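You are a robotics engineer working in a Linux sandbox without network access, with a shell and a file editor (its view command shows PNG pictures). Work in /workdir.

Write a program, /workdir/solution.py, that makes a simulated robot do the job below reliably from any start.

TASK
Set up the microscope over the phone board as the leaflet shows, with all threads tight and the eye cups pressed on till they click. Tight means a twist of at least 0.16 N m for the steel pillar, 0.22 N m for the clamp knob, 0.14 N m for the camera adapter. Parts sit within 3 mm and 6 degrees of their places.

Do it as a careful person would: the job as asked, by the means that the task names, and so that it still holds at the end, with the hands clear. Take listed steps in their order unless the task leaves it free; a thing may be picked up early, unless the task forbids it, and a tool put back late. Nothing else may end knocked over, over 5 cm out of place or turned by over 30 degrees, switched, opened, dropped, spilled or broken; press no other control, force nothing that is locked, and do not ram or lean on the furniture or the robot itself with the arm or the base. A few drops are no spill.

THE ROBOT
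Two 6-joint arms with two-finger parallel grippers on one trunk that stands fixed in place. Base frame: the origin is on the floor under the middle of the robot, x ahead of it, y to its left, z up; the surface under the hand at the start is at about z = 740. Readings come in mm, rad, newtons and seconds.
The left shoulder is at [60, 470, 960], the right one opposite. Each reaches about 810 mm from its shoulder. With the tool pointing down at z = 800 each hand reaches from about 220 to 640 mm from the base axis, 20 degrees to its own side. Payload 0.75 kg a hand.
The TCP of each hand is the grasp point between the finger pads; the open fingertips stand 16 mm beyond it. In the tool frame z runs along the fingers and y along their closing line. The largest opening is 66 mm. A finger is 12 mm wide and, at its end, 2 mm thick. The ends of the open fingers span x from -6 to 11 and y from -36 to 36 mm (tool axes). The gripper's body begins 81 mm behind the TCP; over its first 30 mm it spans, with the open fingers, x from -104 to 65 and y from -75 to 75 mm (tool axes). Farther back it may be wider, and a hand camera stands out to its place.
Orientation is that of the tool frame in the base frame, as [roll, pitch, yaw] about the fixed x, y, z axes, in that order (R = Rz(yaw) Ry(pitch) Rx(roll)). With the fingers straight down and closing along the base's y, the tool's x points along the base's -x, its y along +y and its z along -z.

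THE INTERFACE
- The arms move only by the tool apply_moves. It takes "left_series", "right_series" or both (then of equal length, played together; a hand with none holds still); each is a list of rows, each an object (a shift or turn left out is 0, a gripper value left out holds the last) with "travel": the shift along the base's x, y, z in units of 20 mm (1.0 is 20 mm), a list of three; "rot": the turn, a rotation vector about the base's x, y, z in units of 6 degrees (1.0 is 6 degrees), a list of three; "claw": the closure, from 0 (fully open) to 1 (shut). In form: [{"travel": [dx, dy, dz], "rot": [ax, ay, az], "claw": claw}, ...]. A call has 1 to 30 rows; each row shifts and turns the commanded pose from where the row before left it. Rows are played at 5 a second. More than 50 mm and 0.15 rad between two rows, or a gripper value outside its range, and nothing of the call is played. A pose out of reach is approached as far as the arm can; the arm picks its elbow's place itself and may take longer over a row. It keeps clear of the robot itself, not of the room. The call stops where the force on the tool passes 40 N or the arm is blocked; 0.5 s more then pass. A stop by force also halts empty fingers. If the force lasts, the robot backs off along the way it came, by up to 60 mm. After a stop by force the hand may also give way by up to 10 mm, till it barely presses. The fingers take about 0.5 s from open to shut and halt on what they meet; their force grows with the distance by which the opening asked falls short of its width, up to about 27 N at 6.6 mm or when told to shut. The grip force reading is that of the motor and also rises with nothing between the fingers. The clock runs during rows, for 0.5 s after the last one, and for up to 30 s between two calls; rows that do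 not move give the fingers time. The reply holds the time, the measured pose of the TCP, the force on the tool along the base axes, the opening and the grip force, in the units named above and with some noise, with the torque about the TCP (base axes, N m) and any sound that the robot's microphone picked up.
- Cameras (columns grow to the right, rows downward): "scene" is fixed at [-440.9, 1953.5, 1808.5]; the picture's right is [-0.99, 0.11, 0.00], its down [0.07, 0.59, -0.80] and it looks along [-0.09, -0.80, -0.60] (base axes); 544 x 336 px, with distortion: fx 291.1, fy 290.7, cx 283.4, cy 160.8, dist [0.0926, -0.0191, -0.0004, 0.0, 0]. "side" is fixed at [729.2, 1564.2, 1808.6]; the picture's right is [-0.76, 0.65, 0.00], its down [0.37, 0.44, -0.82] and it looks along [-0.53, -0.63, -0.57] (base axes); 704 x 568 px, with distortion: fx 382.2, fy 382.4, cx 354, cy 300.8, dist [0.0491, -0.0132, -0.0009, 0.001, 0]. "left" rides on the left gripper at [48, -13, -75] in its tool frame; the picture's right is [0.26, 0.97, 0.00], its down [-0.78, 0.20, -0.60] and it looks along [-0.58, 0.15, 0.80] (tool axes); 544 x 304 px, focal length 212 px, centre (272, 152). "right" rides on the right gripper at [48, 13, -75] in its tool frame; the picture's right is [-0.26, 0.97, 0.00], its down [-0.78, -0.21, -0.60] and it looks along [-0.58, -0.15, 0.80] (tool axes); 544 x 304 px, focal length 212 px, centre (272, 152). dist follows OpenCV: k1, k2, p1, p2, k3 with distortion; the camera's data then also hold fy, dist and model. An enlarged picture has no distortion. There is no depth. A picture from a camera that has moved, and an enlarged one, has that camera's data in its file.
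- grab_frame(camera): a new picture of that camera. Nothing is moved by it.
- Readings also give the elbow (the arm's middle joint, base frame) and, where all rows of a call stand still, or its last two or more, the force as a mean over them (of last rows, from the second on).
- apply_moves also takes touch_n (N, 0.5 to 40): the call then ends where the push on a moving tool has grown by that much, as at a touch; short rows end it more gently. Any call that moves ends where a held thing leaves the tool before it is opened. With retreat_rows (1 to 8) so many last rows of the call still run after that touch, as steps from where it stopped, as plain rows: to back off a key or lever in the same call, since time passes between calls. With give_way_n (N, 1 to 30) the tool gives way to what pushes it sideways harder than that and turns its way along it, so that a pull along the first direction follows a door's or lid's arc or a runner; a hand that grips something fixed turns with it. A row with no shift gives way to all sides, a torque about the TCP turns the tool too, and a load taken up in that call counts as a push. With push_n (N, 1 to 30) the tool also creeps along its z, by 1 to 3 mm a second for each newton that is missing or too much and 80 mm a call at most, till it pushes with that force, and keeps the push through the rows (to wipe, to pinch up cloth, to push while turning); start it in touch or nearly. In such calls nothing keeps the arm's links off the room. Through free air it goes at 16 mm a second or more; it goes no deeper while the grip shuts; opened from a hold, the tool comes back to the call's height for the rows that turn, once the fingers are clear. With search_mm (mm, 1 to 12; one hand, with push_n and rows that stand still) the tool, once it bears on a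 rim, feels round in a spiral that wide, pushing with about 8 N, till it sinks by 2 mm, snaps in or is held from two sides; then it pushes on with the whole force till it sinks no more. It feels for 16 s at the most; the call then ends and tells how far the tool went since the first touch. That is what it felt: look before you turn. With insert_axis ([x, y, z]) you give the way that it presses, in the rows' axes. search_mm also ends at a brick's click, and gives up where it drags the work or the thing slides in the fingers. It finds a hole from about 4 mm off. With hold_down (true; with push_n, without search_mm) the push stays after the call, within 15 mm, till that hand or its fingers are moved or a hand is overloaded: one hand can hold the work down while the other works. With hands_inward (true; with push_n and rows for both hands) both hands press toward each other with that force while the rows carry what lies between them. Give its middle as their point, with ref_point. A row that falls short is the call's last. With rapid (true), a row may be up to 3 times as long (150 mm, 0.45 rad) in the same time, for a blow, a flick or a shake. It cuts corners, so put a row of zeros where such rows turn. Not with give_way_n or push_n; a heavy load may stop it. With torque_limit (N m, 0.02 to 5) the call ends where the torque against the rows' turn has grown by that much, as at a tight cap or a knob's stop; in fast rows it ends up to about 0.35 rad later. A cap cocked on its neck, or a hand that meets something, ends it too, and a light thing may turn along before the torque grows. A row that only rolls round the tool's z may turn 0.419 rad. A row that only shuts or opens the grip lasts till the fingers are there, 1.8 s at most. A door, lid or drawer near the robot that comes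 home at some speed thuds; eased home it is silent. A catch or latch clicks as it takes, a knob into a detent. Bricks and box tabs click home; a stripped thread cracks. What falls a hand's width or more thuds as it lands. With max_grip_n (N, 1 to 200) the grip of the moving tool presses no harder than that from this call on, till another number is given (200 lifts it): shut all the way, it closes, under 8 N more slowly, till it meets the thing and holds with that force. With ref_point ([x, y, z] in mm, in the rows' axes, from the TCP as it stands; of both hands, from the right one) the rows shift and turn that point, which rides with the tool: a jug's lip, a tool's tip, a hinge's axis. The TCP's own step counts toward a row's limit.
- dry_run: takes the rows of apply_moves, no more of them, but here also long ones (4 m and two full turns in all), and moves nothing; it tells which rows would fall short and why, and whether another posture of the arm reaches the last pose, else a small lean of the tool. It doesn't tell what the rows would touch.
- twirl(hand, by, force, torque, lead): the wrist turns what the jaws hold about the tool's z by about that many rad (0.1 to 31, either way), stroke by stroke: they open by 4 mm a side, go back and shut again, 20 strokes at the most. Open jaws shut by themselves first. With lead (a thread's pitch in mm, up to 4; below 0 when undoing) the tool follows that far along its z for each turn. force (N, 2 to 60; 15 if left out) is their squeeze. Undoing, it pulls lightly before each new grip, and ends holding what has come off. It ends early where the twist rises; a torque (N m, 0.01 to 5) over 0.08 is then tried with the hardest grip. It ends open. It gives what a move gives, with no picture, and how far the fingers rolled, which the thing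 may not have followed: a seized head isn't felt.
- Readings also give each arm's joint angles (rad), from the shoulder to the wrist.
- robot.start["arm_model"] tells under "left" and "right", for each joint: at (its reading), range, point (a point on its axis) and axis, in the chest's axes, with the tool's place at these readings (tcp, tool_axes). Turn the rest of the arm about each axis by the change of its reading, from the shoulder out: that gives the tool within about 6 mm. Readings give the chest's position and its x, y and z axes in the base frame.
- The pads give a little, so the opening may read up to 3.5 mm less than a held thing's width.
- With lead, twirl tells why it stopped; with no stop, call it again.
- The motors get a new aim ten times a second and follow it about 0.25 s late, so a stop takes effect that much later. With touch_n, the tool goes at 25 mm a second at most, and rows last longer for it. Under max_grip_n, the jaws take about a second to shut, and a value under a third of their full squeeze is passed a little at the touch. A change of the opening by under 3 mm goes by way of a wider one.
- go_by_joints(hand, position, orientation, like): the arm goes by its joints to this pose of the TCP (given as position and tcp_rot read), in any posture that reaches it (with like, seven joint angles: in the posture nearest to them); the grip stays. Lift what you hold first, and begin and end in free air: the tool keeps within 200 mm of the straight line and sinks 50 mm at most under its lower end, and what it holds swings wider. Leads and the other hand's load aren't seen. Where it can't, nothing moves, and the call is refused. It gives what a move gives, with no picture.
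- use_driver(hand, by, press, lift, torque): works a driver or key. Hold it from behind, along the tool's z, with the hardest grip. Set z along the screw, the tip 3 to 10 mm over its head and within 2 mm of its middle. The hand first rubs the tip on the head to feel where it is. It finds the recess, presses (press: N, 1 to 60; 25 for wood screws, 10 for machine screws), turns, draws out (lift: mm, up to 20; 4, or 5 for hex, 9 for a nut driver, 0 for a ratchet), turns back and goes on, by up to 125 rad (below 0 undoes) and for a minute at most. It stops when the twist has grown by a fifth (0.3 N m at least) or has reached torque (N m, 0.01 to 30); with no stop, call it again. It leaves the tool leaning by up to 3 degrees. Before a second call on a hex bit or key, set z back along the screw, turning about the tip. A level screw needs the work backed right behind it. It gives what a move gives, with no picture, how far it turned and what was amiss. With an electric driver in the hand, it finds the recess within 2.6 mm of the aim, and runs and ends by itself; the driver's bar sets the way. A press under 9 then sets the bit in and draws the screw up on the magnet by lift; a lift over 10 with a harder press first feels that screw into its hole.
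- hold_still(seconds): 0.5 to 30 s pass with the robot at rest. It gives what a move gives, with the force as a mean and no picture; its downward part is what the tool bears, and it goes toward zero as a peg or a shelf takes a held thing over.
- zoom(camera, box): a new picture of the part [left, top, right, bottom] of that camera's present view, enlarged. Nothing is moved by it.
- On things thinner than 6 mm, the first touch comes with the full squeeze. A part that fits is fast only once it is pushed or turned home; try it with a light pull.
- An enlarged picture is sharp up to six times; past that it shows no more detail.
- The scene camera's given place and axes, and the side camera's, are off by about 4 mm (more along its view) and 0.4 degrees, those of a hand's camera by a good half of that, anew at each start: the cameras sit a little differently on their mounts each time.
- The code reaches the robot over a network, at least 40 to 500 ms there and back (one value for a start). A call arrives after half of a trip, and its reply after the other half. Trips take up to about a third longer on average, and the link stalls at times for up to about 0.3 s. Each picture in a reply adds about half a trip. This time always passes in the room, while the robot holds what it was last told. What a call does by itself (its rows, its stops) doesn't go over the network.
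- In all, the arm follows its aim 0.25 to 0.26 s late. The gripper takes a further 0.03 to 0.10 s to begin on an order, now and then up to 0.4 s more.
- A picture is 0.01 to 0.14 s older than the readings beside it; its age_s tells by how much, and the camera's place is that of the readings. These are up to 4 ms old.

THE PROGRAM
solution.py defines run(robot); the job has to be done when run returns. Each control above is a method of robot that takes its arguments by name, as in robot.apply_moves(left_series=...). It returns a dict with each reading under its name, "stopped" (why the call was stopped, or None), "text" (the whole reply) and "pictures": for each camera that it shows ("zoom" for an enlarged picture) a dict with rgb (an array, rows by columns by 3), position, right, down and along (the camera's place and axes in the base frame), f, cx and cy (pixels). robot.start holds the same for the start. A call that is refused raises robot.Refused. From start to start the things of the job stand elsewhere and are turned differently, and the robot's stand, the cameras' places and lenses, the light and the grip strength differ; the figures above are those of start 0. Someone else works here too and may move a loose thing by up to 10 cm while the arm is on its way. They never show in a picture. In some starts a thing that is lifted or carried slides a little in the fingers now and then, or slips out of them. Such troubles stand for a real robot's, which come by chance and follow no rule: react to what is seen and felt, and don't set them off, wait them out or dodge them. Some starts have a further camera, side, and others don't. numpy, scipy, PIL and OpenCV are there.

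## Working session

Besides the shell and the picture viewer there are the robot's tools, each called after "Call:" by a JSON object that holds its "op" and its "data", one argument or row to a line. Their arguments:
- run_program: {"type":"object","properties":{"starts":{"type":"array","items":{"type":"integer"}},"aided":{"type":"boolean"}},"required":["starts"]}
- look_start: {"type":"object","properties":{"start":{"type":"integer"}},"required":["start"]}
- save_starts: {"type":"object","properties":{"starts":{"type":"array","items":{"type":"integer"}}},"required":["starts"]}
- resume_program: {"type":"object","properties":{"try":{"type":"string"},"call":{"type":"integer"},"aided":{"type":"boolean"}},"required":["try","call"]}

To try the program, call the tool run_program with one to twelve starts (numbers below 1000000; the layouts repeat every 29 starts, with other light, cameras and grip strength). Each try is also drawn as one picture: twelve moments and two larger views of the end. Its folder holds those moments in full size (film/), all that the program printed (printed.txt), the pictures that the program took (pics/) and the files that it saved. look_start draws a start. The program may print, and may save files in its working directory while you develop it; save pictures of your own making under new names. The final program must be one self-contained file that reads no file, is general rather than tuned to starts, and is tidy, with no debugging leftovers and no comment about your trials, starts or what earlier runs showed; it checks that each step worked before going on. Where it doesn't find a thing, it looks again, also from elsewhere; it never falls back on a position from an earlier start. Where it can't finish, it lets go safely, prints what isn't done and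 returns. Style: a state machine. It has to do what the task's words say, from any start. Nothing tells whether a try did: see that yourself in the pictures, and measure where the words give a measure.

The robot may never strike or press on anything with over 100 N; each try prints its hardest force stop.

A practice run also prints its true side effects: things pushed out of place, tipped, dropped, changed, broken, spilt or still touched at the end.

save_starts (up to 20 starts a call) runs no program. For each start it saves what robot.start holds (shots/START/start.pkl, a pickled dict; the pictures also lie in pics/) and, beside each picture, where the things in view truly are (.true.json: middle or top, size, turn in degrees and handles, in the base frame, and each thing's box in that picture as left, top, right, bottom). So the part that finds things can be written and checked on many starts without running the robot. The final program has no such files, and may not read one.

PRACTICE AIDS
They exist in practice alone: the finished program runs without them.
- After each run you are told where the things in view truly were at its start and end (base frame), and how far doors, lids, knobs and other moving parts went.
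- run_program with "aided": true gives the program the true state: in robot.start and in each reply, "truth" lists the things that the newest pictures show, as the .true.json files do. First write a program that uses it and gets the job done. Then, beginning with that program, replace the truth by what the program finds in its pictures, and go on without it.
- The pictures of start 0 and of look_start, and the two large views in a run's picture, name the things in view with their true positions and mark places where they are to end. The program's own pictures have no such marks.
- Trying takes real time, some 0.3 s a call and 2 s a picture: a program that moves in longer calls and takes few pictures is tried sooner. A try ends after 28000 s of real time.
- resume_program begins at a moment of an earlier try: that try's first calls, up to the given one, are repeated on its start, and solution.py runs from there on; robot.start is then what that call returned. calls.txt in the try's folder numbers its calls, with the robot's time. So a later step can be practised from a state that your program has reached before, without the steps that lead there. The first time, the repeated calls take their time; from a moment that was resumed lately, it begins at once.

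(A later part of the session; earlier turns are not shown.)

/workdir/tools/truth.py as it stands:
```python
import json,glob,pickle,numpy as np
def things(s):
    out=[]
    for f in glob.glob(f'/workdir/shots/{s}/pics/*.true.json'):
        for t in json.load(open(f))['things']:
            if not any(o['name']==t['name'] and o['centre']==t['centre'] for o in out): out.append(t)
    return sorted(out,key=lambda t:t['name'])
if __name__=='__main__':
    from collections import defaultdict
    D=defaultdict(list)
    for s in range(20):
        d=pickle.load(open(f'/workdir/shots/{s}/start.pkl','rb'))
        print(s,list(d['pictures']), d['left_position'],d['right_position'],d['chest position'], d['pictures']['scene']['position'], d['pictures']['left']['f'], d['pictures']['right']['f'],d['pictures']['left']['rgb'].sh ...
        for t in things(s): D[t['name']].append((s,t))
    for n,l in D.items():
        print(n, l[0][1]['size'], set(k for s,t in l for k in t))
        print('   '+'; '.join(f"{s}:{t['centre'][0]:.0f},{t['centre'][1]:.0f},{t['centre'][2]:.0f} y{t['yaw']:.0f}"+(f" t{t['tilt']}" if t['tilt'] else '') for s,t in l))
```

```bash
cd /workdir; cat tools/kin.py tools/zm.py tools/dev.py tools/shapefit.py tools/fitbase.py
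```

```text
import numpy as np, pickle, cv2
from scipy.spatial.transform import Rotation as Rot
def rpy2R(r): return Rot.from_euler('xyz', r).as_matrix()
def rv(v): return cv2.Rodrigues(np.asarray(v,float))[0]
def logR(R): return Rot.from_matrix(R).as_rotvec()
def unit(v): v=np.array(v,float); return v/np.linalg.norm(v)
def Rz(a): c,s=np.cos(a),np.sin(a); return np.array([[c,-s,0],[s,c,0],[0,0,1.]])
def Ry(a): c,s=np.cos(a),np.sin(a); return np.array([[c,0,s],[0,1,0],[-s,0,c]])
def Rx(a): c,s=np.cos(a),np.sin(a); return np.array([[1,0,0],[0,c,-s],[0,s,c]])
def TT(R=np.eye(3),p=(0,0,0)):
    T=np.eye(4); T[:3,:3]=R; T[:3,3]=p; return T
def inv(T): return TT(T[:3,:3].T,-T[:3,:3].T@T[:3,3])
SH={'left':np.array([60,470,960.]),'right':np.array([60,-470,960.])}
L1=np.hypot(59.55,300); A1=np.arctan2(59.55,300); L2=300.; L3=199.74
SG={'left':np.array([-1,1,1,-1,1,-1]),'right':np.ones(6)}
LO=np.array([-3.054,-1.815,0.28,-3.054,-1.8326,-3.054]); HI=np.array([3.054,1.2217,3.1,3.054,2.199,3.054])
def fk(h,q):
    R=Rz(q[0])@Ry(q[1]); p=SH[h]+R@[59.55,0,300]; R=R@Ry(q[2]); p=p+R[:,2]*L2
    R=R@Rz(q[3])@Ry(q[4])@Rz(q[5]); return TT(R,p+R[:,2]*L3)
def ik(h,T,near=None):
    w=T[:3,3]-T[:3,2]*L3-SH[h]; d=np.linalg.norm(w)
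    c=(d*d-L1*L1-L2*L2)/(2*L1*L2)
    if abs(c)>1: return None
    e=np.arccos(c); q1=np.arctan2(w[1],w[0])
    q2=np.arctan2(np.hypot(w[0],w[1]),w[2])-np.arctan2(L2*np.sin(e),L1+L2*c)-A1; q3=e+A1
    M=(Rz(q1)@Ry(q2+q3)).T@T[:3,:3]
    out=[]
    for s in (1,-1):
        out.append(np.array([q1,q2,q3,np.arctan2(s*M[1,2],s*M[0,2]),s*np.arccos(np.clip(M[2,2],-1,1)),np.arctan2(s*M[2,1],-s*M[2,0])]))
    if near is None: return out
    return out[0] if near[4]>0 else out[1]
def ok(q,m=0.02): return q is not None and np.all(q>LO+m) and np.all(q<HI-m) and abs(q[4])>0.25
def cam0(h):
    s=-1 if h=='left' else 1
    a=unit([-0.5780,-0.1549*s,0.8012]); r=unit([-0.2588*s,0.9659,0]); d=np.cross(a,r)
    return TT(np.array([r,d,a]).T,[48.3,12.9*s,-75])
def toolR(az,tilt,roll=0):
    return Rz(np.radians(az))@Ry(np.pi-np.radians(tilt))@Rz(np.radians(roll))
def readT(r,h): return TT(rpy2R(r[h+'_tcp_rot']),r[h+'_position'])
def readq(r,h): return np.delete(r[h+'_joint angles'],2)*SG[h]
def picT(p): return TT(np.array([p['right'],p['down'],p['along']]).T,p['position'])
class B:
    def __init__(s, robot):
        s.r=robot; s.last=robot.start; s.log=[]
        s.qc={h:ik(h,readT(s.last,h),readq(s.last,h)) for h in SH}
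        s.log.append(('start',{},s.last,dict(s.qc)))
    def call(s,name,**kw):
        r=getattr(s.r,name)(**kw)
        if 'left_position' in r: s.last=r
        s.log.append((name,kw,r,dict(s.qc))); return r
    def save(s): pickle.dump(s.log,open('log.pkl','wb'))
    def q(s,h): return ik(h,readT(s.last,h),readq(s.last,h))
    def play(s,h,qs,claw=None,**kw):
        for i in range(0,len(qs),30):
            rows=[]; T0=fk(h,s.qc[h])
            for q in qs[i:i+30]:
                T=fk(h,q); rows.append({'travel':list((T[:3,3]-T0[:3,3])/20),'rot':list(np.degrees(logR(T[:3,:3]@T0[:3,:3].T))/6)}); T0=T
                if claw is not None: rows[-1]['claw']=claw
            s.qc[h]=q
            r=s.call('apply_moves',**{h+'_series':rows},**kw)
            bad=[(k,v) for k,v in r.items() if 'reach' in k]
            if r['stopped'] or bad: print('!!',r['stopped'],bad); raise SystemError
        return r
    def movej(s,h,q,hold=1,claw=None,step=30,**kw):
        q0=s.qc[h]; n=1
        while True:
            qs=[q0+(q-q0)*(i+1)/n for i in range(n)]; Ts=[fk(h,x) for x in [q0]+qs]
            if all(np.linalg.norm(a[:3,3]-b[:3,3])<step and np.linalg.norm(logR(a[:3,:3]@b[:3,:3].T))<0.13 for a,b in zip(Ts,Ts[1:])) and np.abs(q-q0).max()/n<0.2: break
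            n+=1
        return s.play(h,qs+[q]*hold,claw,**kw)
    def movel(s,h,T,hold=1,claw=None,step=25,**kw):
        T0=fk(h,s.qc[h]); d=T[:3,3]-T0[:3,3]; w=logR(T[:3,:3]@T0[:3,:3].T)
        n=max(1,int(np.ceil(max(np.linalg.norm(d)/step,np.linalg.norm(w)/0.1)))); qs=[]; q=s.qc[h]
        for i in range(n):
            q=ik(h,TT(rv(w*(i+1)/n)@T0[:3,:3],T0[:3,3]+d*(i+1)/n),q); qs.append(q)
            assert ok(q,0),q
        return s.play(h,qs+[q]*hold,claw,**kw)
def lookpose(h,target,az,tilt,roll,D,pix=(272,85)):
    R=toolR(az,tilt,roll); C=cam0(h); ray=unit([(pix[0]-272)/211.6,(pix[1]-152)/211.6,1])
    return TT(R,np.array(target)-R@(C[:3,3]+C[:3,:3]@ray*D))
def gbj(b,h,q):
    T=fk(h,q); like=np.insert(q*SG[h],2,0)
    b.qc[h]=q
    r=b.call('go_by_joints',hand=h,position=[float(x) for x in T[:3,3]],orientation=[float(x) for x in Rot.from_matrix(T[:3,:3]).as_euler('xyz')],like=[float(x) for x in like])
    return r
def zoomat(b,h,p,k):
    C=readT(b.last,h)@cam0(h); x=inv(C)@np.r_[p,1]; cx,cy=272+211.6*x[0]/x[2],152+211.6*x[1]/x[2]
    return zoompx(b,h,cx,cy,k)
def zoompx(b,h,cx,cy,k):
    w,hh=272/k,152/k
    cx=np.clip(cx,w,544-w); cy=np.clip(cy,hh,304-hh)
    return b.call('zoom',camera=h,box=[float(cx-w),float(cy-hh),float(cx+w),float(cy+hh)])
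GP=np.array([[0,36,16],[0,-36,16],[25,60,-40],[-25,60,-40],[25,-60,-40],[-25,-60,-40],[25,75,-95],[-25,75,-95],[25,-75,-95],[-25,-75,-95],[-104,21,-95],[-104,-21,-95],[-104,21,-135],[-104,-21,-135],[65,13,-75],[30,0,-200],[-30,0,-200],[0,30,-200],[0,-30,-200]],float)
def safe(h,q,zmin=830,tall=()):
    if not ok(q): return False
    T=fk(h,q); P=GP@T[:3,:3].T+T[:3,3]
    if P[:,2].min()<zmin or P[:,0].max()>690 or P[:,0].min()<200 or P[:,1].min()<-520: return False
    for c,r,z in tall:
        if np.any((np.hypot(*(P[:,:2]-c[:2]).T)<r)&(P[:,2]<z)): return False
    return True
def safepath(h,q0,q1,**k): return all(safe(h,q0+(q1-q0)*t,**k) for t in np.linspace(0.05,1,20))
import glob,pickle,sys,types,time
import numpy as np,cv2
np.set_printoptions(precision=2,suppress=True,linewidth=170)
def load(upto=999):
    m=types.ModuleType('sol'); sys.modules['sol']=m
    for f in sorted(glob.glob('/workdir/src/*.py')):
        if int(f.split('/')[-1][:2])<=upto: exec(compile(open(f).read(),f,'exec'),m.__dict__)
    return m
def picT(p):
    T=np.eye(4); R=np.array([p['right'],p['down'],p['along']]).T; u,_,v=np.linalg.svd(R); T[:3,:3]=u@v; T[:3,3]=p['position']; return T
def shots(run):
    "list of (picture data, last readings, camera)"
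    L=pickle.load(open(f'/workdir/runs/{run}/log.pkl','rb')); out=[]; last=None
    for n,kw,r,qc in L:
        if 'left_position' in r: last=r
        if n in('zoom','grab_frame'): out.append((list(r['pictures'].values())[0],last,kw['camera'],qc))
    return out
def draw(pic,bodies,others=(),k=2,rot=True,text='',gain=1.0):
    im=cv2.resize((255*(pic.rgb[...,::-1]/255.)**(1/gain)).astype(np.uint8),None,fx=k,fy=k,interpolation=cv2.INTER_CUBIC)
    for b in bodies:
        x,px,n,w,_=pic.outline(b,list(bodies)+list(others))
        if len(x)==0: continue
        pl,cl=pic.crossings(px,n,3); hit=(cl*np.exp(-0.5*(pl/1.2)**2)).max(1)
        for p,h in zip(px,hit):
            cv2.circle(im,tuple(np.round(((p+0.5)*k-0.5)*16).astype(int).tolist()),int(16*(1.0 if k>=2 else 0.6)),(0,255,0) if h>0.35 else (0,0,255),-1,cv2.LINE_AA,4)
    if rot: im=im[::-1,::-1].copy()
    cv2.putText(im,text,(3,14),0,0.5,(0,255,255),1)
    return im
def mont(ims,cols,out='/tmp/m.png'):
    H=max(i.shape[0] for i in ims);W=max(i.shape[1] for i in ims); rows=(len(ims)+cols-1)//cols
    M=np.zeros((rows*H,cols*W,3),np.uint8)
    for k,im in enumerate(ims): M[k//cols*H:k//cols*H+im.shape[0],k%cols*W:k%cols*W+im.shape[1]]=im
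    cv2.imwrite(out,M)
from dev import *
S=load(30); globals().update({k:v for k,v in vars(S).items() if not k.startswith('__')})
BLACK,WHITE,METAL,RED,YELLOW,CYAN,BLUE,GREEN,GREY=range(9)
def shapefit(build,par,sig,views,rounds=6,cov=None,w0=(4,2.5,1.5,1,0.8,0.8,0.8,0.8),verbose=True):
    "views: list of (Picture, T_body[, kwargs]); body poses are refitted per view; par dict, sig dict of prior sigmas"
    names=[k for k in par if sig.get(k,sig.get('*',2))>0]; p0=dict(par); par=dict(par)
    cov=spread(30,30,6,10) if cov is None else cov
    starts=[v[1] for v in views]; Ts=list(starts)
    for rd in range(rounds):
        width=w0[min(rd,len(w0)-1)]
        H=np.diag([1/sig.get(k,sig.get('*',2))**2 for k in names]); g=-H@np.array([par[k]-p0[k] for k in names]); cache={}; bodies=[]; shares=[]
        for i,v in enumerate(views):
            pic=v[0]; kw=v[2] if len(v)>2 else {}; key=str(kw)
            if key not in cache: cache[key]=(build(**par,**kw),[build(**{**par,k:par[k]+1e-3},**kw) for k in names])
            sh,alt=cache[key]
            b=Body(sh,Ts[i]); u=Unknown(Ts[i],cov,[b]); u.start=starts[i]; f=Fit([pic],[b],[u]); f.refine((width*1.5,width)); Ts[i]=b.T; bodies.append(b); shares.append(f.share(b))
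            tr=list(f.traces())
            if not tr: continue
            _,_,px,n,w,flow,idx=tr[0]; J=np.einsum('nk,nkj->nj',n,flow); T=inv(pic.T)@b.T; Jp=np.zeros((len(px),len(names)))
            for j,a in enumerate(alt):
                if a.edges.shape!=sh.edges.shape: continue
                p2,_,_,_,i2=a.outline(inv(T)[:3,3]); pos=np.clip(np.searchsorted(i2,idx),0,len(i2)-1)
                Jp[:,j]=np.where(i2[pos]==idx,((pic.project(apply(T,p2[pos]))-px)*n).sum(1)/1e-3,0)
            pl,cl=pic.crossings(px,n,int(2.5*width+2)); m=cl*np.exp(-0.5*(pl/width)**2); fo=m.sum(1); tw=w*fo/(fo+0.25)*0.25/width**2; gap=(m*pl).sum(1)/(fo+1e-9)
            A=(J.T*tw)@J+u.info; Bm=(J.T*tw)@Jp; Ai=np.linalg.inv(A)
            H=H+(Jp.T*tw)@Jp-Bm.T@Ai@Bm; g=g+Jp.T@(tw*gap)-Bm.T@Ai@(J.T@(tw*gap)-u.info@offset(u.start,u.T))
        d=np.linalg.solve(H,g)*1.3
        for k,x in zip(names,d): par[k]+=x
    sd=np.sqrt(np.diag(np.linalg.inv(H)))
    if verbose: print(', '.join(f'{k}={par[k]:.2f}({s:.2f})' for k,s in zip(names,sd))); print('shares',np.array(shares))
    return par,bodies
def locate(pic,shape,T,cov):
    b=Body(shape,T); u=Unknown(T,cov,[b]); f=Fit([pic],[b],[u]); e=f.run(); return b.T,f.share(b),e
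def locate_cam(pic,shape,T,cov=None):
    "the error is taken as a turn about the camera"
    b=Body(shape,T); u=Unknown(pic.T,spread(6,6,3,2) if cov is None else cov,[b]); f=Fit([pic],[b],[u]); e=f.run(); return b.T,f.share(b),e
import sys; sys.path.insert(0,'tools')
from shapefit import *
def base(L,W,H,corner,fil,sx,ix,iy,bw,bh,arm,oy,so,si,sh,tx,tr,th):
    s=Shape(2.0)
    s.box((-L/2,-W/2,0),(L/2,W/2,H),WHITE,corner=corner,fillet=fil,foot=0.2)
    for sg in (0,np.pi):
        F=shift(sx,0,H)@turn_z(sg)
        s.box((-ix-bw,iy,0),(ix+bw,iy+bw,bh),BLACK,F,foot=1)
        for x in (-ix-bw,ix): s.box((x,iy-arm,0),(x+bw,iy,bh),BLACK,F,foot=1,hidden=(1,))
        s.box((-so,oy-so,0),(so,oy+so,sh),BLACK,F,foot=1)
    s.lathe([(tr,H,H+th,METAL)],shift(tx,0,0))
    return s.done()

par=dict(L=215,W=170,H=18,corner=14,fil=2,sx=-15,ix=29,iy=45,bw=2.5,bh=3,arm=22.5,oy=66,so=9,si=5.5,sh=16,tx=75,tr=5,th=13)
if __name__=='__main__':
  views=[]; meta=[]
  for run in ('012_start17','012_start15'):
    for d,r,h,qc in shots(run):
        pic=Picture(d,picT(d)); T,share,e=locate_cam(pic,base(**par),shift(518,-65,740)); views.append((pic,T)); meta.append((run,h,r,qc))
  par,_=shapefit(base,par,{'*':2,'L':0,'si':0},views[::3],rounds=6,w0=(1.5,1,0.8))
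  out=[]
  for (pic,T),m in zip(views,meta):
    b=Body(base(**par),T); u=Unknown(T,spread(30,30,6,10),[b]); f=Fit([pic],[b],[u]); f.refine((2,1.2,0.8,0.8))
    out.append(dict(run=m[0],h=m[1],r=m[2],qc=m[3],cam=pic.T,rel=inv(pic.T)@b.T,info=f.seen,share=f.share(b)))
  pickle.dump(out,open('/tmp/cal.pkl','wb')); print(np.array([o['share'] for o in out]))
```

View /workdir/leaflet_a.png

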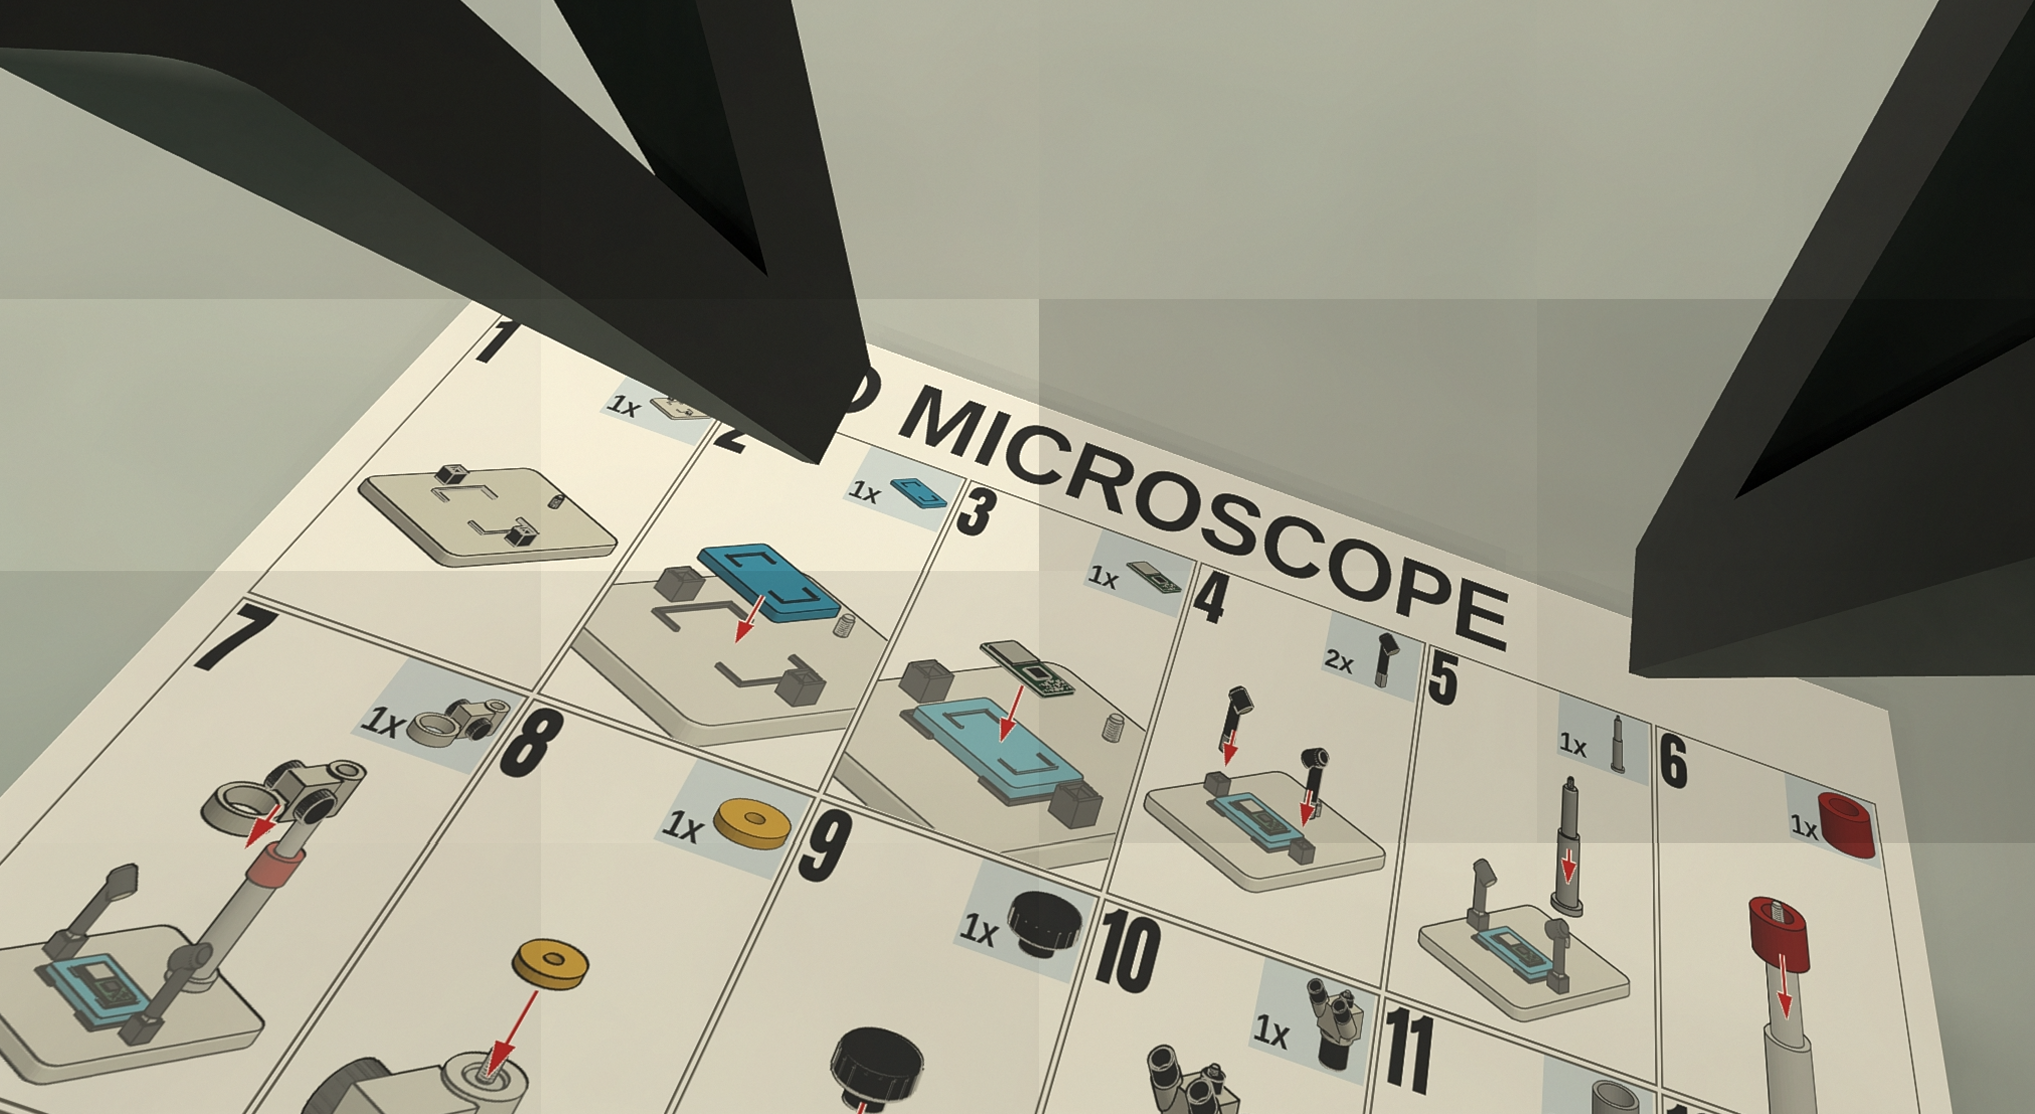

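View /workdir/leaflet_b.png

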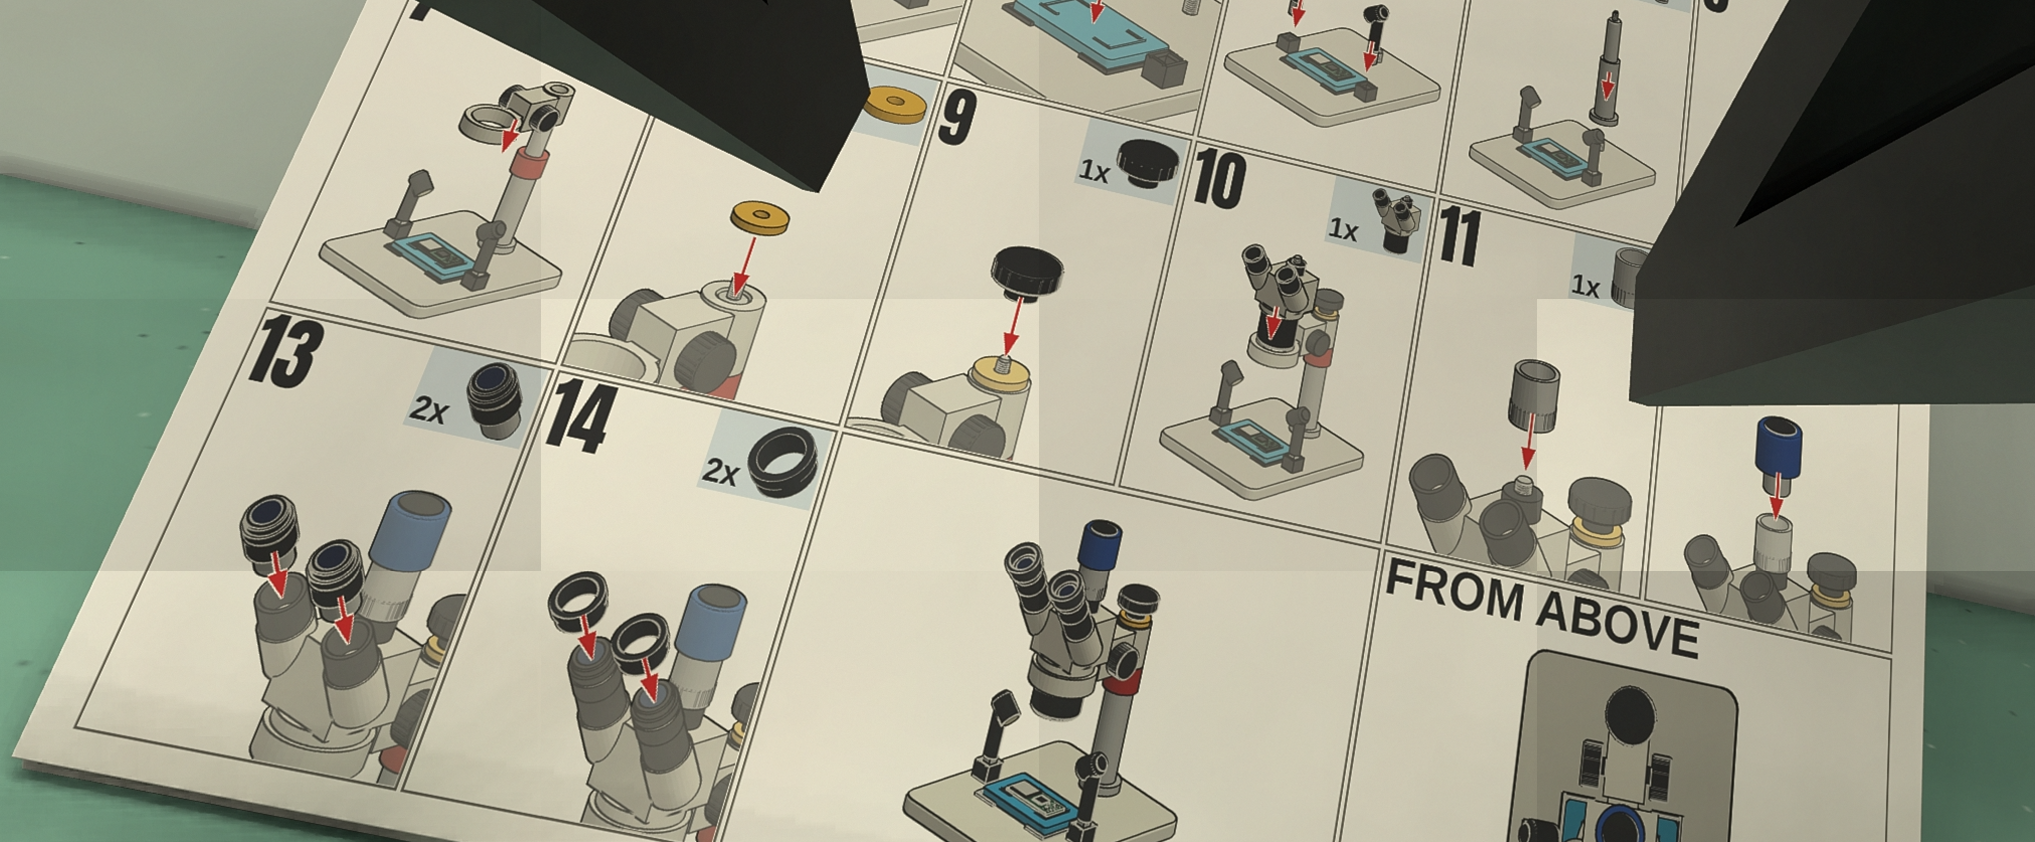

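```bash
cd /workdir; ls -la /tmp/cal.pkl; python3 tools/truth.py | head -120; nproc; free -g
```

```text
-rw-r--r-- 1 agent agent 659042 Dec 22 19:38 /tmp/cal.pkl
0 ['scene', 'right', 'left', 'side'] [341.6, 88.0, 993.4] [408.8, -243.8, 1029.0] [-0.1, 0.1, 959.9] [-440.9 1953.5 1808.5] 211.6 211.6 (304, 544, 3)
1 ['scene', 'right', 'left', 'side'] [282.6, 64.0, 1074.6] [368.9, -354.7, 1063.0] [0.0, 0.0, 960.0] [ 765.9  -97.7 2265.5] 211.6 211.6 (304, 544, 3)
2 ['scene', 'right', 'left', 'side'] [274.7, 91.2, 1069.8] [357.9, -215.2, 995.8] [-0.0, -0.1, 960.0] [ 807.5  442.  2334. ] 211.6 211.6 (304, 544, 3)
3 ['scene', 'right', 'left', 'side'] [393.1, 222.8, 974.8] [332.5, -117.7, 1021.7] [0.1, 0.0, 960.1] [ 408.3 2111.7 1985.4] 211.6 211.6 (304, 544, 3)
4 ['scene', 'right', 'left', 'side'] [340.5, 93.4, 973.5] [302.5, -184.5, 1082.3] [-0.0, 0.2, 960.1] [ 822.9 -160.8 2237.7] 211.6 211.6 (304, 544, 3)
5 ['scene', 'right', 'left', 'side'] [350.8, 25.4, 949.9] [414.5, -295.5, 1035.6] [0.0, 0.2, 960.1] [-589.4 2253.8 1979.4] 211.6 211.6 (304, 544, 3)
6 ['scene', 'right', 'left', 'side'] [335.5, 111.5, 1018.9] [433.3, -334.6, 980.3] [0.2, -0.0, 959.9] [ 769.2 2234.8 2226. ] 211.6 211.6 (304, 544, 3)
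7 ['scene', 'right', 'left', 'side'] [346.4, 64.6, 974.2] [371.0, -190.6, 1004.1] [0.1, -0.0, 960.0] [-283.2 1639.  2217.2] 211.6 211.6 (304, 544, 3)
8 ['scene', 'right', 'left', 'side'] [339.7, 98.0, 985.2] [411.5, -279.7, 1026.5] [0.1, -0.1, 960.1] [ 686.5  839.  2317.1] 211.6 211.6 (304, 544, 3)
9 ['scene', 'right', 'left', 'side'] [343.1, 82.6, 1003.5] [381.2, -261.1, 1021.9] [0.1, -0.0, 960.1] [-753.5 2073.8 2184.5] 211.6 211.6 (304, 544, 3)
10 ['scene', 'right', 'left', 'side'] [372.7, 189.2, 1022.2] [330.1, -122.7, 980.6] [-0.1, 0.1, 959.9] [ 303.  2520.6 2144.1] 211.6 211.6 (304, 544, 3)
11 ['scene', 'right', 'left', 'side'] [349.5, 48.2, 977.3] [354.0, -222.3, 1073.4] [0.0, -0.1, 960.0] [ 712.5 1432.6 1922.3] 211.6 211.6 (304, 544, 3)
12 ['scene', 'right', 'left', 'side'] [348.0, 59.9, 1010.1] [357.5, -215.9, 1047.8] [0.0, -0.0, 959.9] [-818.9 2180.5 2008. ] 211.6 211.6 (304, 544, 3)
13 ['scene', 'right', 'left', 'side'] [373.1, 187.6, 1018.0] [330.6, -123.2, 1004.7] [0.2, 0.1, 959.8] [ 746.8 2157.9 1471.3] 211.6 211.6 (304, 544, 3)
14 ['scene', 'right', 'left', 'side'] [287.2, 32.5, 1074.6] [375.5, -329.9, 999.0] [0.1, 0.0, 959.9] [ 766.6 -115.6 2277.7] 211.6 211.6 (304, 544, 3)
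15 ['scene', 'right', 'left', 'side'] [330.7, 126.3, 1045.1] [376.7, -178.8, 997.6] [-0.0, -0.1, 960.0] [ 686.1 1397.2 1984.2] 211.6 211.6 (304, 544, 3)
16 ['scene', 'right', 'left', 'side'] [349.4, 50.9, 1011.1] [312.0, -165.8, 1081.6] [-0.1, -0.0, 960.0] [-135.5   -7.  1493.4] 211.6 211.6 (304, 544, 3)
17 ['scene', 'right', 'left', 'side'] [319.2, 153.0, 1051.4] [330.0, -123.2, 980.7] [-0.1, 0.1, 959.9] [ 748.3 1055.9 2190.9] 211.6 211.6 (304, 544, 3)
18 ['scene', 'right', 'left', 'side'] [348.4, 55.6, 1012.5] [414.8, -401.4, 974.9] [0.1, 0.2, 960.0] [ 774.7 1445.4 1781.9] 211.6 211.6 (304, 544, 3)
19 ['scene', 'right', 'left', 'side'] [339.1, 100.7, 1041.5] [425.4, -306.7, 999.8] [0.1, 0.0, 960.0] [ 215.7 2073.9 2149.5] 211.6 211.6 (304, 544, 3)
blue camera [38.0, 38.0, 54.0] {'foot_top_z', 'box', 'size', 'tilt', 'centre', 'yaw', 'name'}
   0:492,-520,767 y-161; 1:435,-348,767 y66; 2:361,-343,767 y-112; 3:394,-269,767 y-99; 4:667,-469,767 y-96; 5:646,-375,767 y-161; 6:307,-497,767 y180; 7:500,-425,767 y-69; 8:506,-589,767 y14; 9:338,-263,767 y-22; 10:241,-194,767 y-169; 11:467,-217,767 y-146; 12:381,-489,767 y-100; 13:463,-419,767 y-148; 14:301,-387,767 y144; 15:483,-419,767 y-36; 16:420,-521,767 y-105; 17:304,-290,767 y-167; 18:246,-403,767 y-84; 19:395,-387,767 y115
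brass washer [32.0, 30.0, 5.0] {'foot_top_z', 'box', 'size', 'tilt', 'centre', 'yaw', 'name'}
   0:339,136,742 y10; 1:307,52,742 y-41; 2:480,-283,742 y161; 3:675,-191,742 y-155; 4:344,273,742 y18; 5:462,306,742 y62; 6:369,-218,742 y42; 7:330,191,742 y171; 9:216,25,742 y-156; 10:618,-63,742 y-88; 11:631,123,742 y110; 12:450,70,742 y17; 13:292,324,742 y-131; 14:576,116,742 y-130; 15:638,59,742 y103; 16:274,-30,742 y-99; 17:370,-222,742 y69; 18:246,216,742 y1
camera adapter [30.0, 29.0, 34.0] {'foot_top_z', 'box', 'size', 'tilt', 'centre', 'yaw', 'name'}
   0:352,-351,757 y141; 1:625,-376,757 y-175; 2:463,-491,757 y67; 3:466,-223,757 y6; 4:496,-495,757 y-144; 5:451,-420,757 y58; 6:316,-150,757 y-22; 7:403,-302,757 y40; 8:407,-245,757 y-57; 9:407,-432,757 y68; 10:255,-60,757 y139; 11:510,-485,757 y44; 12:412,-267,757 y-129; 13:500,-350,757 y64; 14:476,-321,757 y12; 15:477,-216,757 y166; 16:307,-213,757 y-129; 17:445,-417,757 y13; 18:233,-333,757 y97; 19:305,-428,757 y132
clamp knob [40.0, 40.0, 22.0] {'foot_top_z', 'box', 'size', 'tilt', 'centre', 'yaw', 'name'}
   0:372,195,751 y15; 1:282,-43,751 y76; 2:632,379,751 y57; 3:355,336,751 y81; 4:550,362,751 y-27; 5:461,86,751 y-100; 6:410,122,751 y-77; 7:421,77,751 y33; 8:364,135,751 y4; 9:493,181,751 y-163; 10:523,407,751 y78; 11:283,89,751 y167; 12:623,149,751 y64; 13:445,382,751 y57; 14:497,100,751 y-24; 15:556,363,751 y129; 16:361,73,751 y2; 17:587,384,751 y15; 18:322,338,751 y11; 19:368,176,751 y-170
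eye cup [36.0, 34.0, 16.0] {'foot_top_z', 'box', 'size', 'tilt', 'centre', 'yaw', 'name'}
   0:573,-416,748 y-81; 0:537,-212,748 y-26; 1:244,-230,748 y-53; 1:534,-312,748 y171; 2:693,-391,748 y69; 2:414,-216,748 y-20; 3:442,-437,748 y0; 3:303,5,748 y-85; 4:514,-259,748 y68; 4:361,-372,748 y-153; 5:516,-250,748 y-3; 5:343,-436,748 y85; 6:409,-404,748 y144; 6:321,-333,748 y-78; 7:539,-220,748 y-35; 8:243,-438,748 y148; 8:288,-43,748 y1; 9:282,-177,748 y107; 9:358,-505,748 y-89; 10:658,-320,748 y-22; 10:319,-418,748 y168; 11:297,-403,748 y-45; 11:286,-109,748 y-78; 12:366,-158,748 y-91; 12:343,-102,748 y72; 13:355,-201,748 y-65; 13:425,-224,748 y154; 14:293,-286,748 y36; 14:592,-503,748 y72; 15:367,143,748 y-69; 15:370,-142,748 y169; 16:619,-329,748 y49; 16:409,-217,748 y169; 17:307,-33,748 y-29; 17:508,-451,748 y-125; 18:263,-21,748 y9; 18:260,-260,748 y50; 19:331,-292,748 y-69; 19:414,57,748 y-179
eyepiece [30.0, 30.0, 50.0] {'foot_top_z', 'box', 'size', 'tilt', 'centre', 'yaw', 'name'}
   0:463,-360,765 y-115; 0:605,-320,765 y-155; 1:443,-451,765 y-107; 1:518,-251,765 y56; 2:415,-432,765 y-14; 2:302,-70,765 y-54; 3:364,-3,765 y153; 3:523,-511,765 y-171; 4:324,-454,765 y3; 4:322,-254,765 y67; 5:492,-331,765 y-52; 5:683,-112,765 y102; 6:359,-88,765 y-79; 6:514,-586,765 y-126; 7:390,-519,765 y145; 7:681,-416,765 y-145; 8:615,-56,765 y-113; 8:302,-369,765 y-107; 9:247,-284,765 y-82; 9:343,-411,765 y-22; 10:542,-242,765 y-177; 10:247,-363,765 y-96; 11:615,-333,765 y-76; 11:395,-335,765 y86; 12:368,-349,765 y0; 12:371,22,765 y91; 13:289,-12,765 y-113; 13:434,-328,765 y-163; 14:526,-381,765 y36; 14:397,-438,765 y-95; 15:373,-224,765 y42; 15:290,-1,765 y-157; 16:614,-245,765 y134; 16:267,-126,765 y109; 17:353,-99,765 y-70; 17:637,-405,765 y5; 18:275,-528,765 y-126; 18:458,-281,765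 y180; 19:402,-318,765 y-174; 19:364,-93,765 y132
focus arm [70.0, 140.0, 40.0] {'foot_top_z', 'box', 'size', 'tilt', 'centre', 'yaw', 'name'}
   0:533,160,760 y-79; 1:433,202,760 y138; 2:598,213,760 y125; 3:624,142,760 y-62; 4:579,198,760 y-9; 5:630,198,760 y-14; 6:619,110,760 y151; 7:607,194,760 y82; 8:480,251,760 y-68; 9:329,74,760 y161; 10:516,247,760 y101; 11:589,288,760 y-161; 12:493,237,760 y89; 13:556,264,760 y122; 14:524,232,760 y0; 15:536,146,760 y-165; 16:427,251,760 y-50; 17:494,125,760 y80; 18:414,249,760 y84; 19:636,183,760 y-168
microscope head [94.0, 84.0, 128.0] {'foot_top_z', 'box', 'size', 'tilt', 'centre', 'yaw', 'name'}
   0:386,-227,804 y97; 1:285,-430,804 y-155; 2:618,-241,804 y-177; 3:570,-244,804 y90; 4:641,-230,804 y-21; 5:633,-239,804 y-153; 6:474,-293,804 y-168; 7:636,-234,804 y-97; 8:579,-308,804 y83; 9:438,-308,804 y-5; 10:394,-292,804 y85; 11:609,-233,804 y-84; 12:540,-250,804 y-168; 13:619,-254,804 y-23; 14:551,-623,804 y51; 15:586,-235,804 y-172; 16:535,-228,804 y-90; 17:349,-475,804 y-99; 18:556,-285,804 y-60; 19:488,-266,804 y86
phone board [58.0, 26.0, 5.0] {'foot_top_z', 'box', 'size', 'tilt', 'centre', 'yaw', 'name'}
   0:395,301,754 y-53; 1:276,257,754 y-103; 2:374,188,754 y-89; 3:457,281,754 y-74; 4:340,138,754 y-86; 5:364,142,754 y-85; 6:342,217,754 y-61; 7:432,188,754 y-99; 8:319,244,754 y-61; 9:293,270,754 y-72; 10:296,303,754 y-82; 11:330,335,754 y-56; 12:314,289,754 y-87; 13:375,278,754 y-101; 14:280,175,754 y-121; 15:327,248,754 y-89; 16:276,255,754 y-121; 17:346,315,754 y-88; 18:255,132,754 y-79; 19:331,304,754 y-97
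red collar [36.0, 34.0, 25.0] {'foot_top_z', 'box', 'size', 'tilt', 'centre', 'yaw', 'name'}
   0:662,104,752 y-96; 1:627,-41,752 y-75; 2:577,69,752 y41; 3:441,192,752 y-9; 4:477,70,752 y-71; 5:468,152,752 y19; 6:417,58,752 y-172; 7:663,-86,752 y-164; 8:284,44,752 y178; 9:425,175,752 y-176; 10:373,417,752 y0; 11:460,256,752 y-78; 12:569,329,752 y-156; 13:673,-97,752 y99; 14:374,92,752 y10; 15:447,380,752 y69; 16:684,226,752 y-157; 17:353,36,752 y44; 18:535,219,752 y1; 19:332,64,752 y135
spot lamp [31.0, 20.0, 81.0] {'foot_top_z', 'box', 'size', 'tilt', 'centre', 'yaw', 'name'}
   0:694,-357,753 y54 t96; 0:281,-260,748 y-39 t87; 1:576,-490,748 y-18 t87; 1:625,-269,748 y-127 t87; 2:268,-239,748 y-168 t87; 2:601,-482,748 y-91 t87; 3:302,-79,748 y-72 t87; 3:311,-356,748 y-44 t87; 4:699,-376,748 y180 t87; 4:626,-365,748 y-120 t87; 5:297,-373,748 y-80 t87; 5:318,-271,748 y148 t87; 6:494,-413,748 y-158 t87; 6:690,-528,748 y-1 t87; 7:405,-213,748 y5 t87; 7:376,-418,748 y78 t87; 8:408,-324,748 y56 t87; 8:416,-449,748 y-43 t87; 9:709,-436,748 y52 t87; 9:618,-514,748 y91 t87; 10:507,-525,748 y-122 t87; 10:321,-130,748 y-62 t87; 11:313,-216,748 y-154 t87; 11:477,-305,748 y-41 t87; 12:290,-456,748 y29 t87; 12:450,-355,748 y-41 t87; 13:351,-398,748 y-63 t87; 13:504,-497,748 y43 t87; 14:256,-514,748 y127 t87; 14:404,-326,748 y-150 t87; 15:460,-525,748 y-167 t87; 15:603,-339,748 y0 t87; 16:372,-311,748 y44 t87; 16:540,-441,751 y-41 t81; 17:480,-204,748 y-53 t87; 17:374,-358,748 y176 t87; 18:384,-530,748 y-79 t87; 18:655,-450,748 y-140 t87; 19:653,-411,748 y37 t87; 19:455,-473,748 y-83 t87
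stage mat [88.0, 56.0, 9.0] {'foot_top_z', 'box', 'size', 'tilt', 'centre', 'yaw', 'name'}
   0:319,42,745 y-136; 1:476,348,745 y-14; 2:412,347,745 y-148; 3:386,94,745 y137; 4:463,407,745 y-106; 5:323,-88,745 y-54; 6:320,12,745 y-89; 7:333,378,745 y-135; 8:283,-178,745 y129; 9:433,326,745 y103; 10:274,171,745 y-1; 11:370,136,745 y-55; 12:352,155,745 y-85; 13:352,154,745 y82; 14:277,-97,745 y-30; 15:340,365,745 y157; 16:269,44,745 y-13; 17:320,155,745 y-99; 18:357,54,745 y114; 19:447,177,745 y-86
steel pillar [40.0, 38.0, 173.0] {'foot_top_z', 'box', 'size', 'tilt', 'centre', 'yaw', 'name'}
   0:677,208,826 y-98; 1:607,152,826 y-114; 2:403,68,826 y153; 3:686,3,826 y-51; 4:607,78,826 y-147; 5:396,338,826 y-99; 6:591,272,826 y-139; 7:586,328,826 y-147; 8:583,14,826 y-142; 9:626,179,826 y104; 10:327,87,826 y127; 11:533,131,826 y89; 12:623,79,826 y-149; 13:428,134,826 y103; 14:521,-12,826 y-163; 15:656,185,826 y30; 16:288,139,826 y-50; 17:640,90,826 y87; 18:279,-91,826 y110; 19:571,412,826 y-33
parts board [80.0, 60.0, 12.0] {'foot_top_z', 'box', 'size', 'tilt', 'centre', 'yaw', 'name'}
   7:432,188,746 y-99; 8:319,244,746 y-61
lamp holder [100.0, 40.0, 18.0] {'foot_top_z', 'size', 'tilt', 'centre', 'yaw', 'name'}
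   19:568,-380,749 y-90
2
               total        used        free      shared  buff/cache   available
Mem:               3           0           3           0           0           3
Swap:              0           0           0
```

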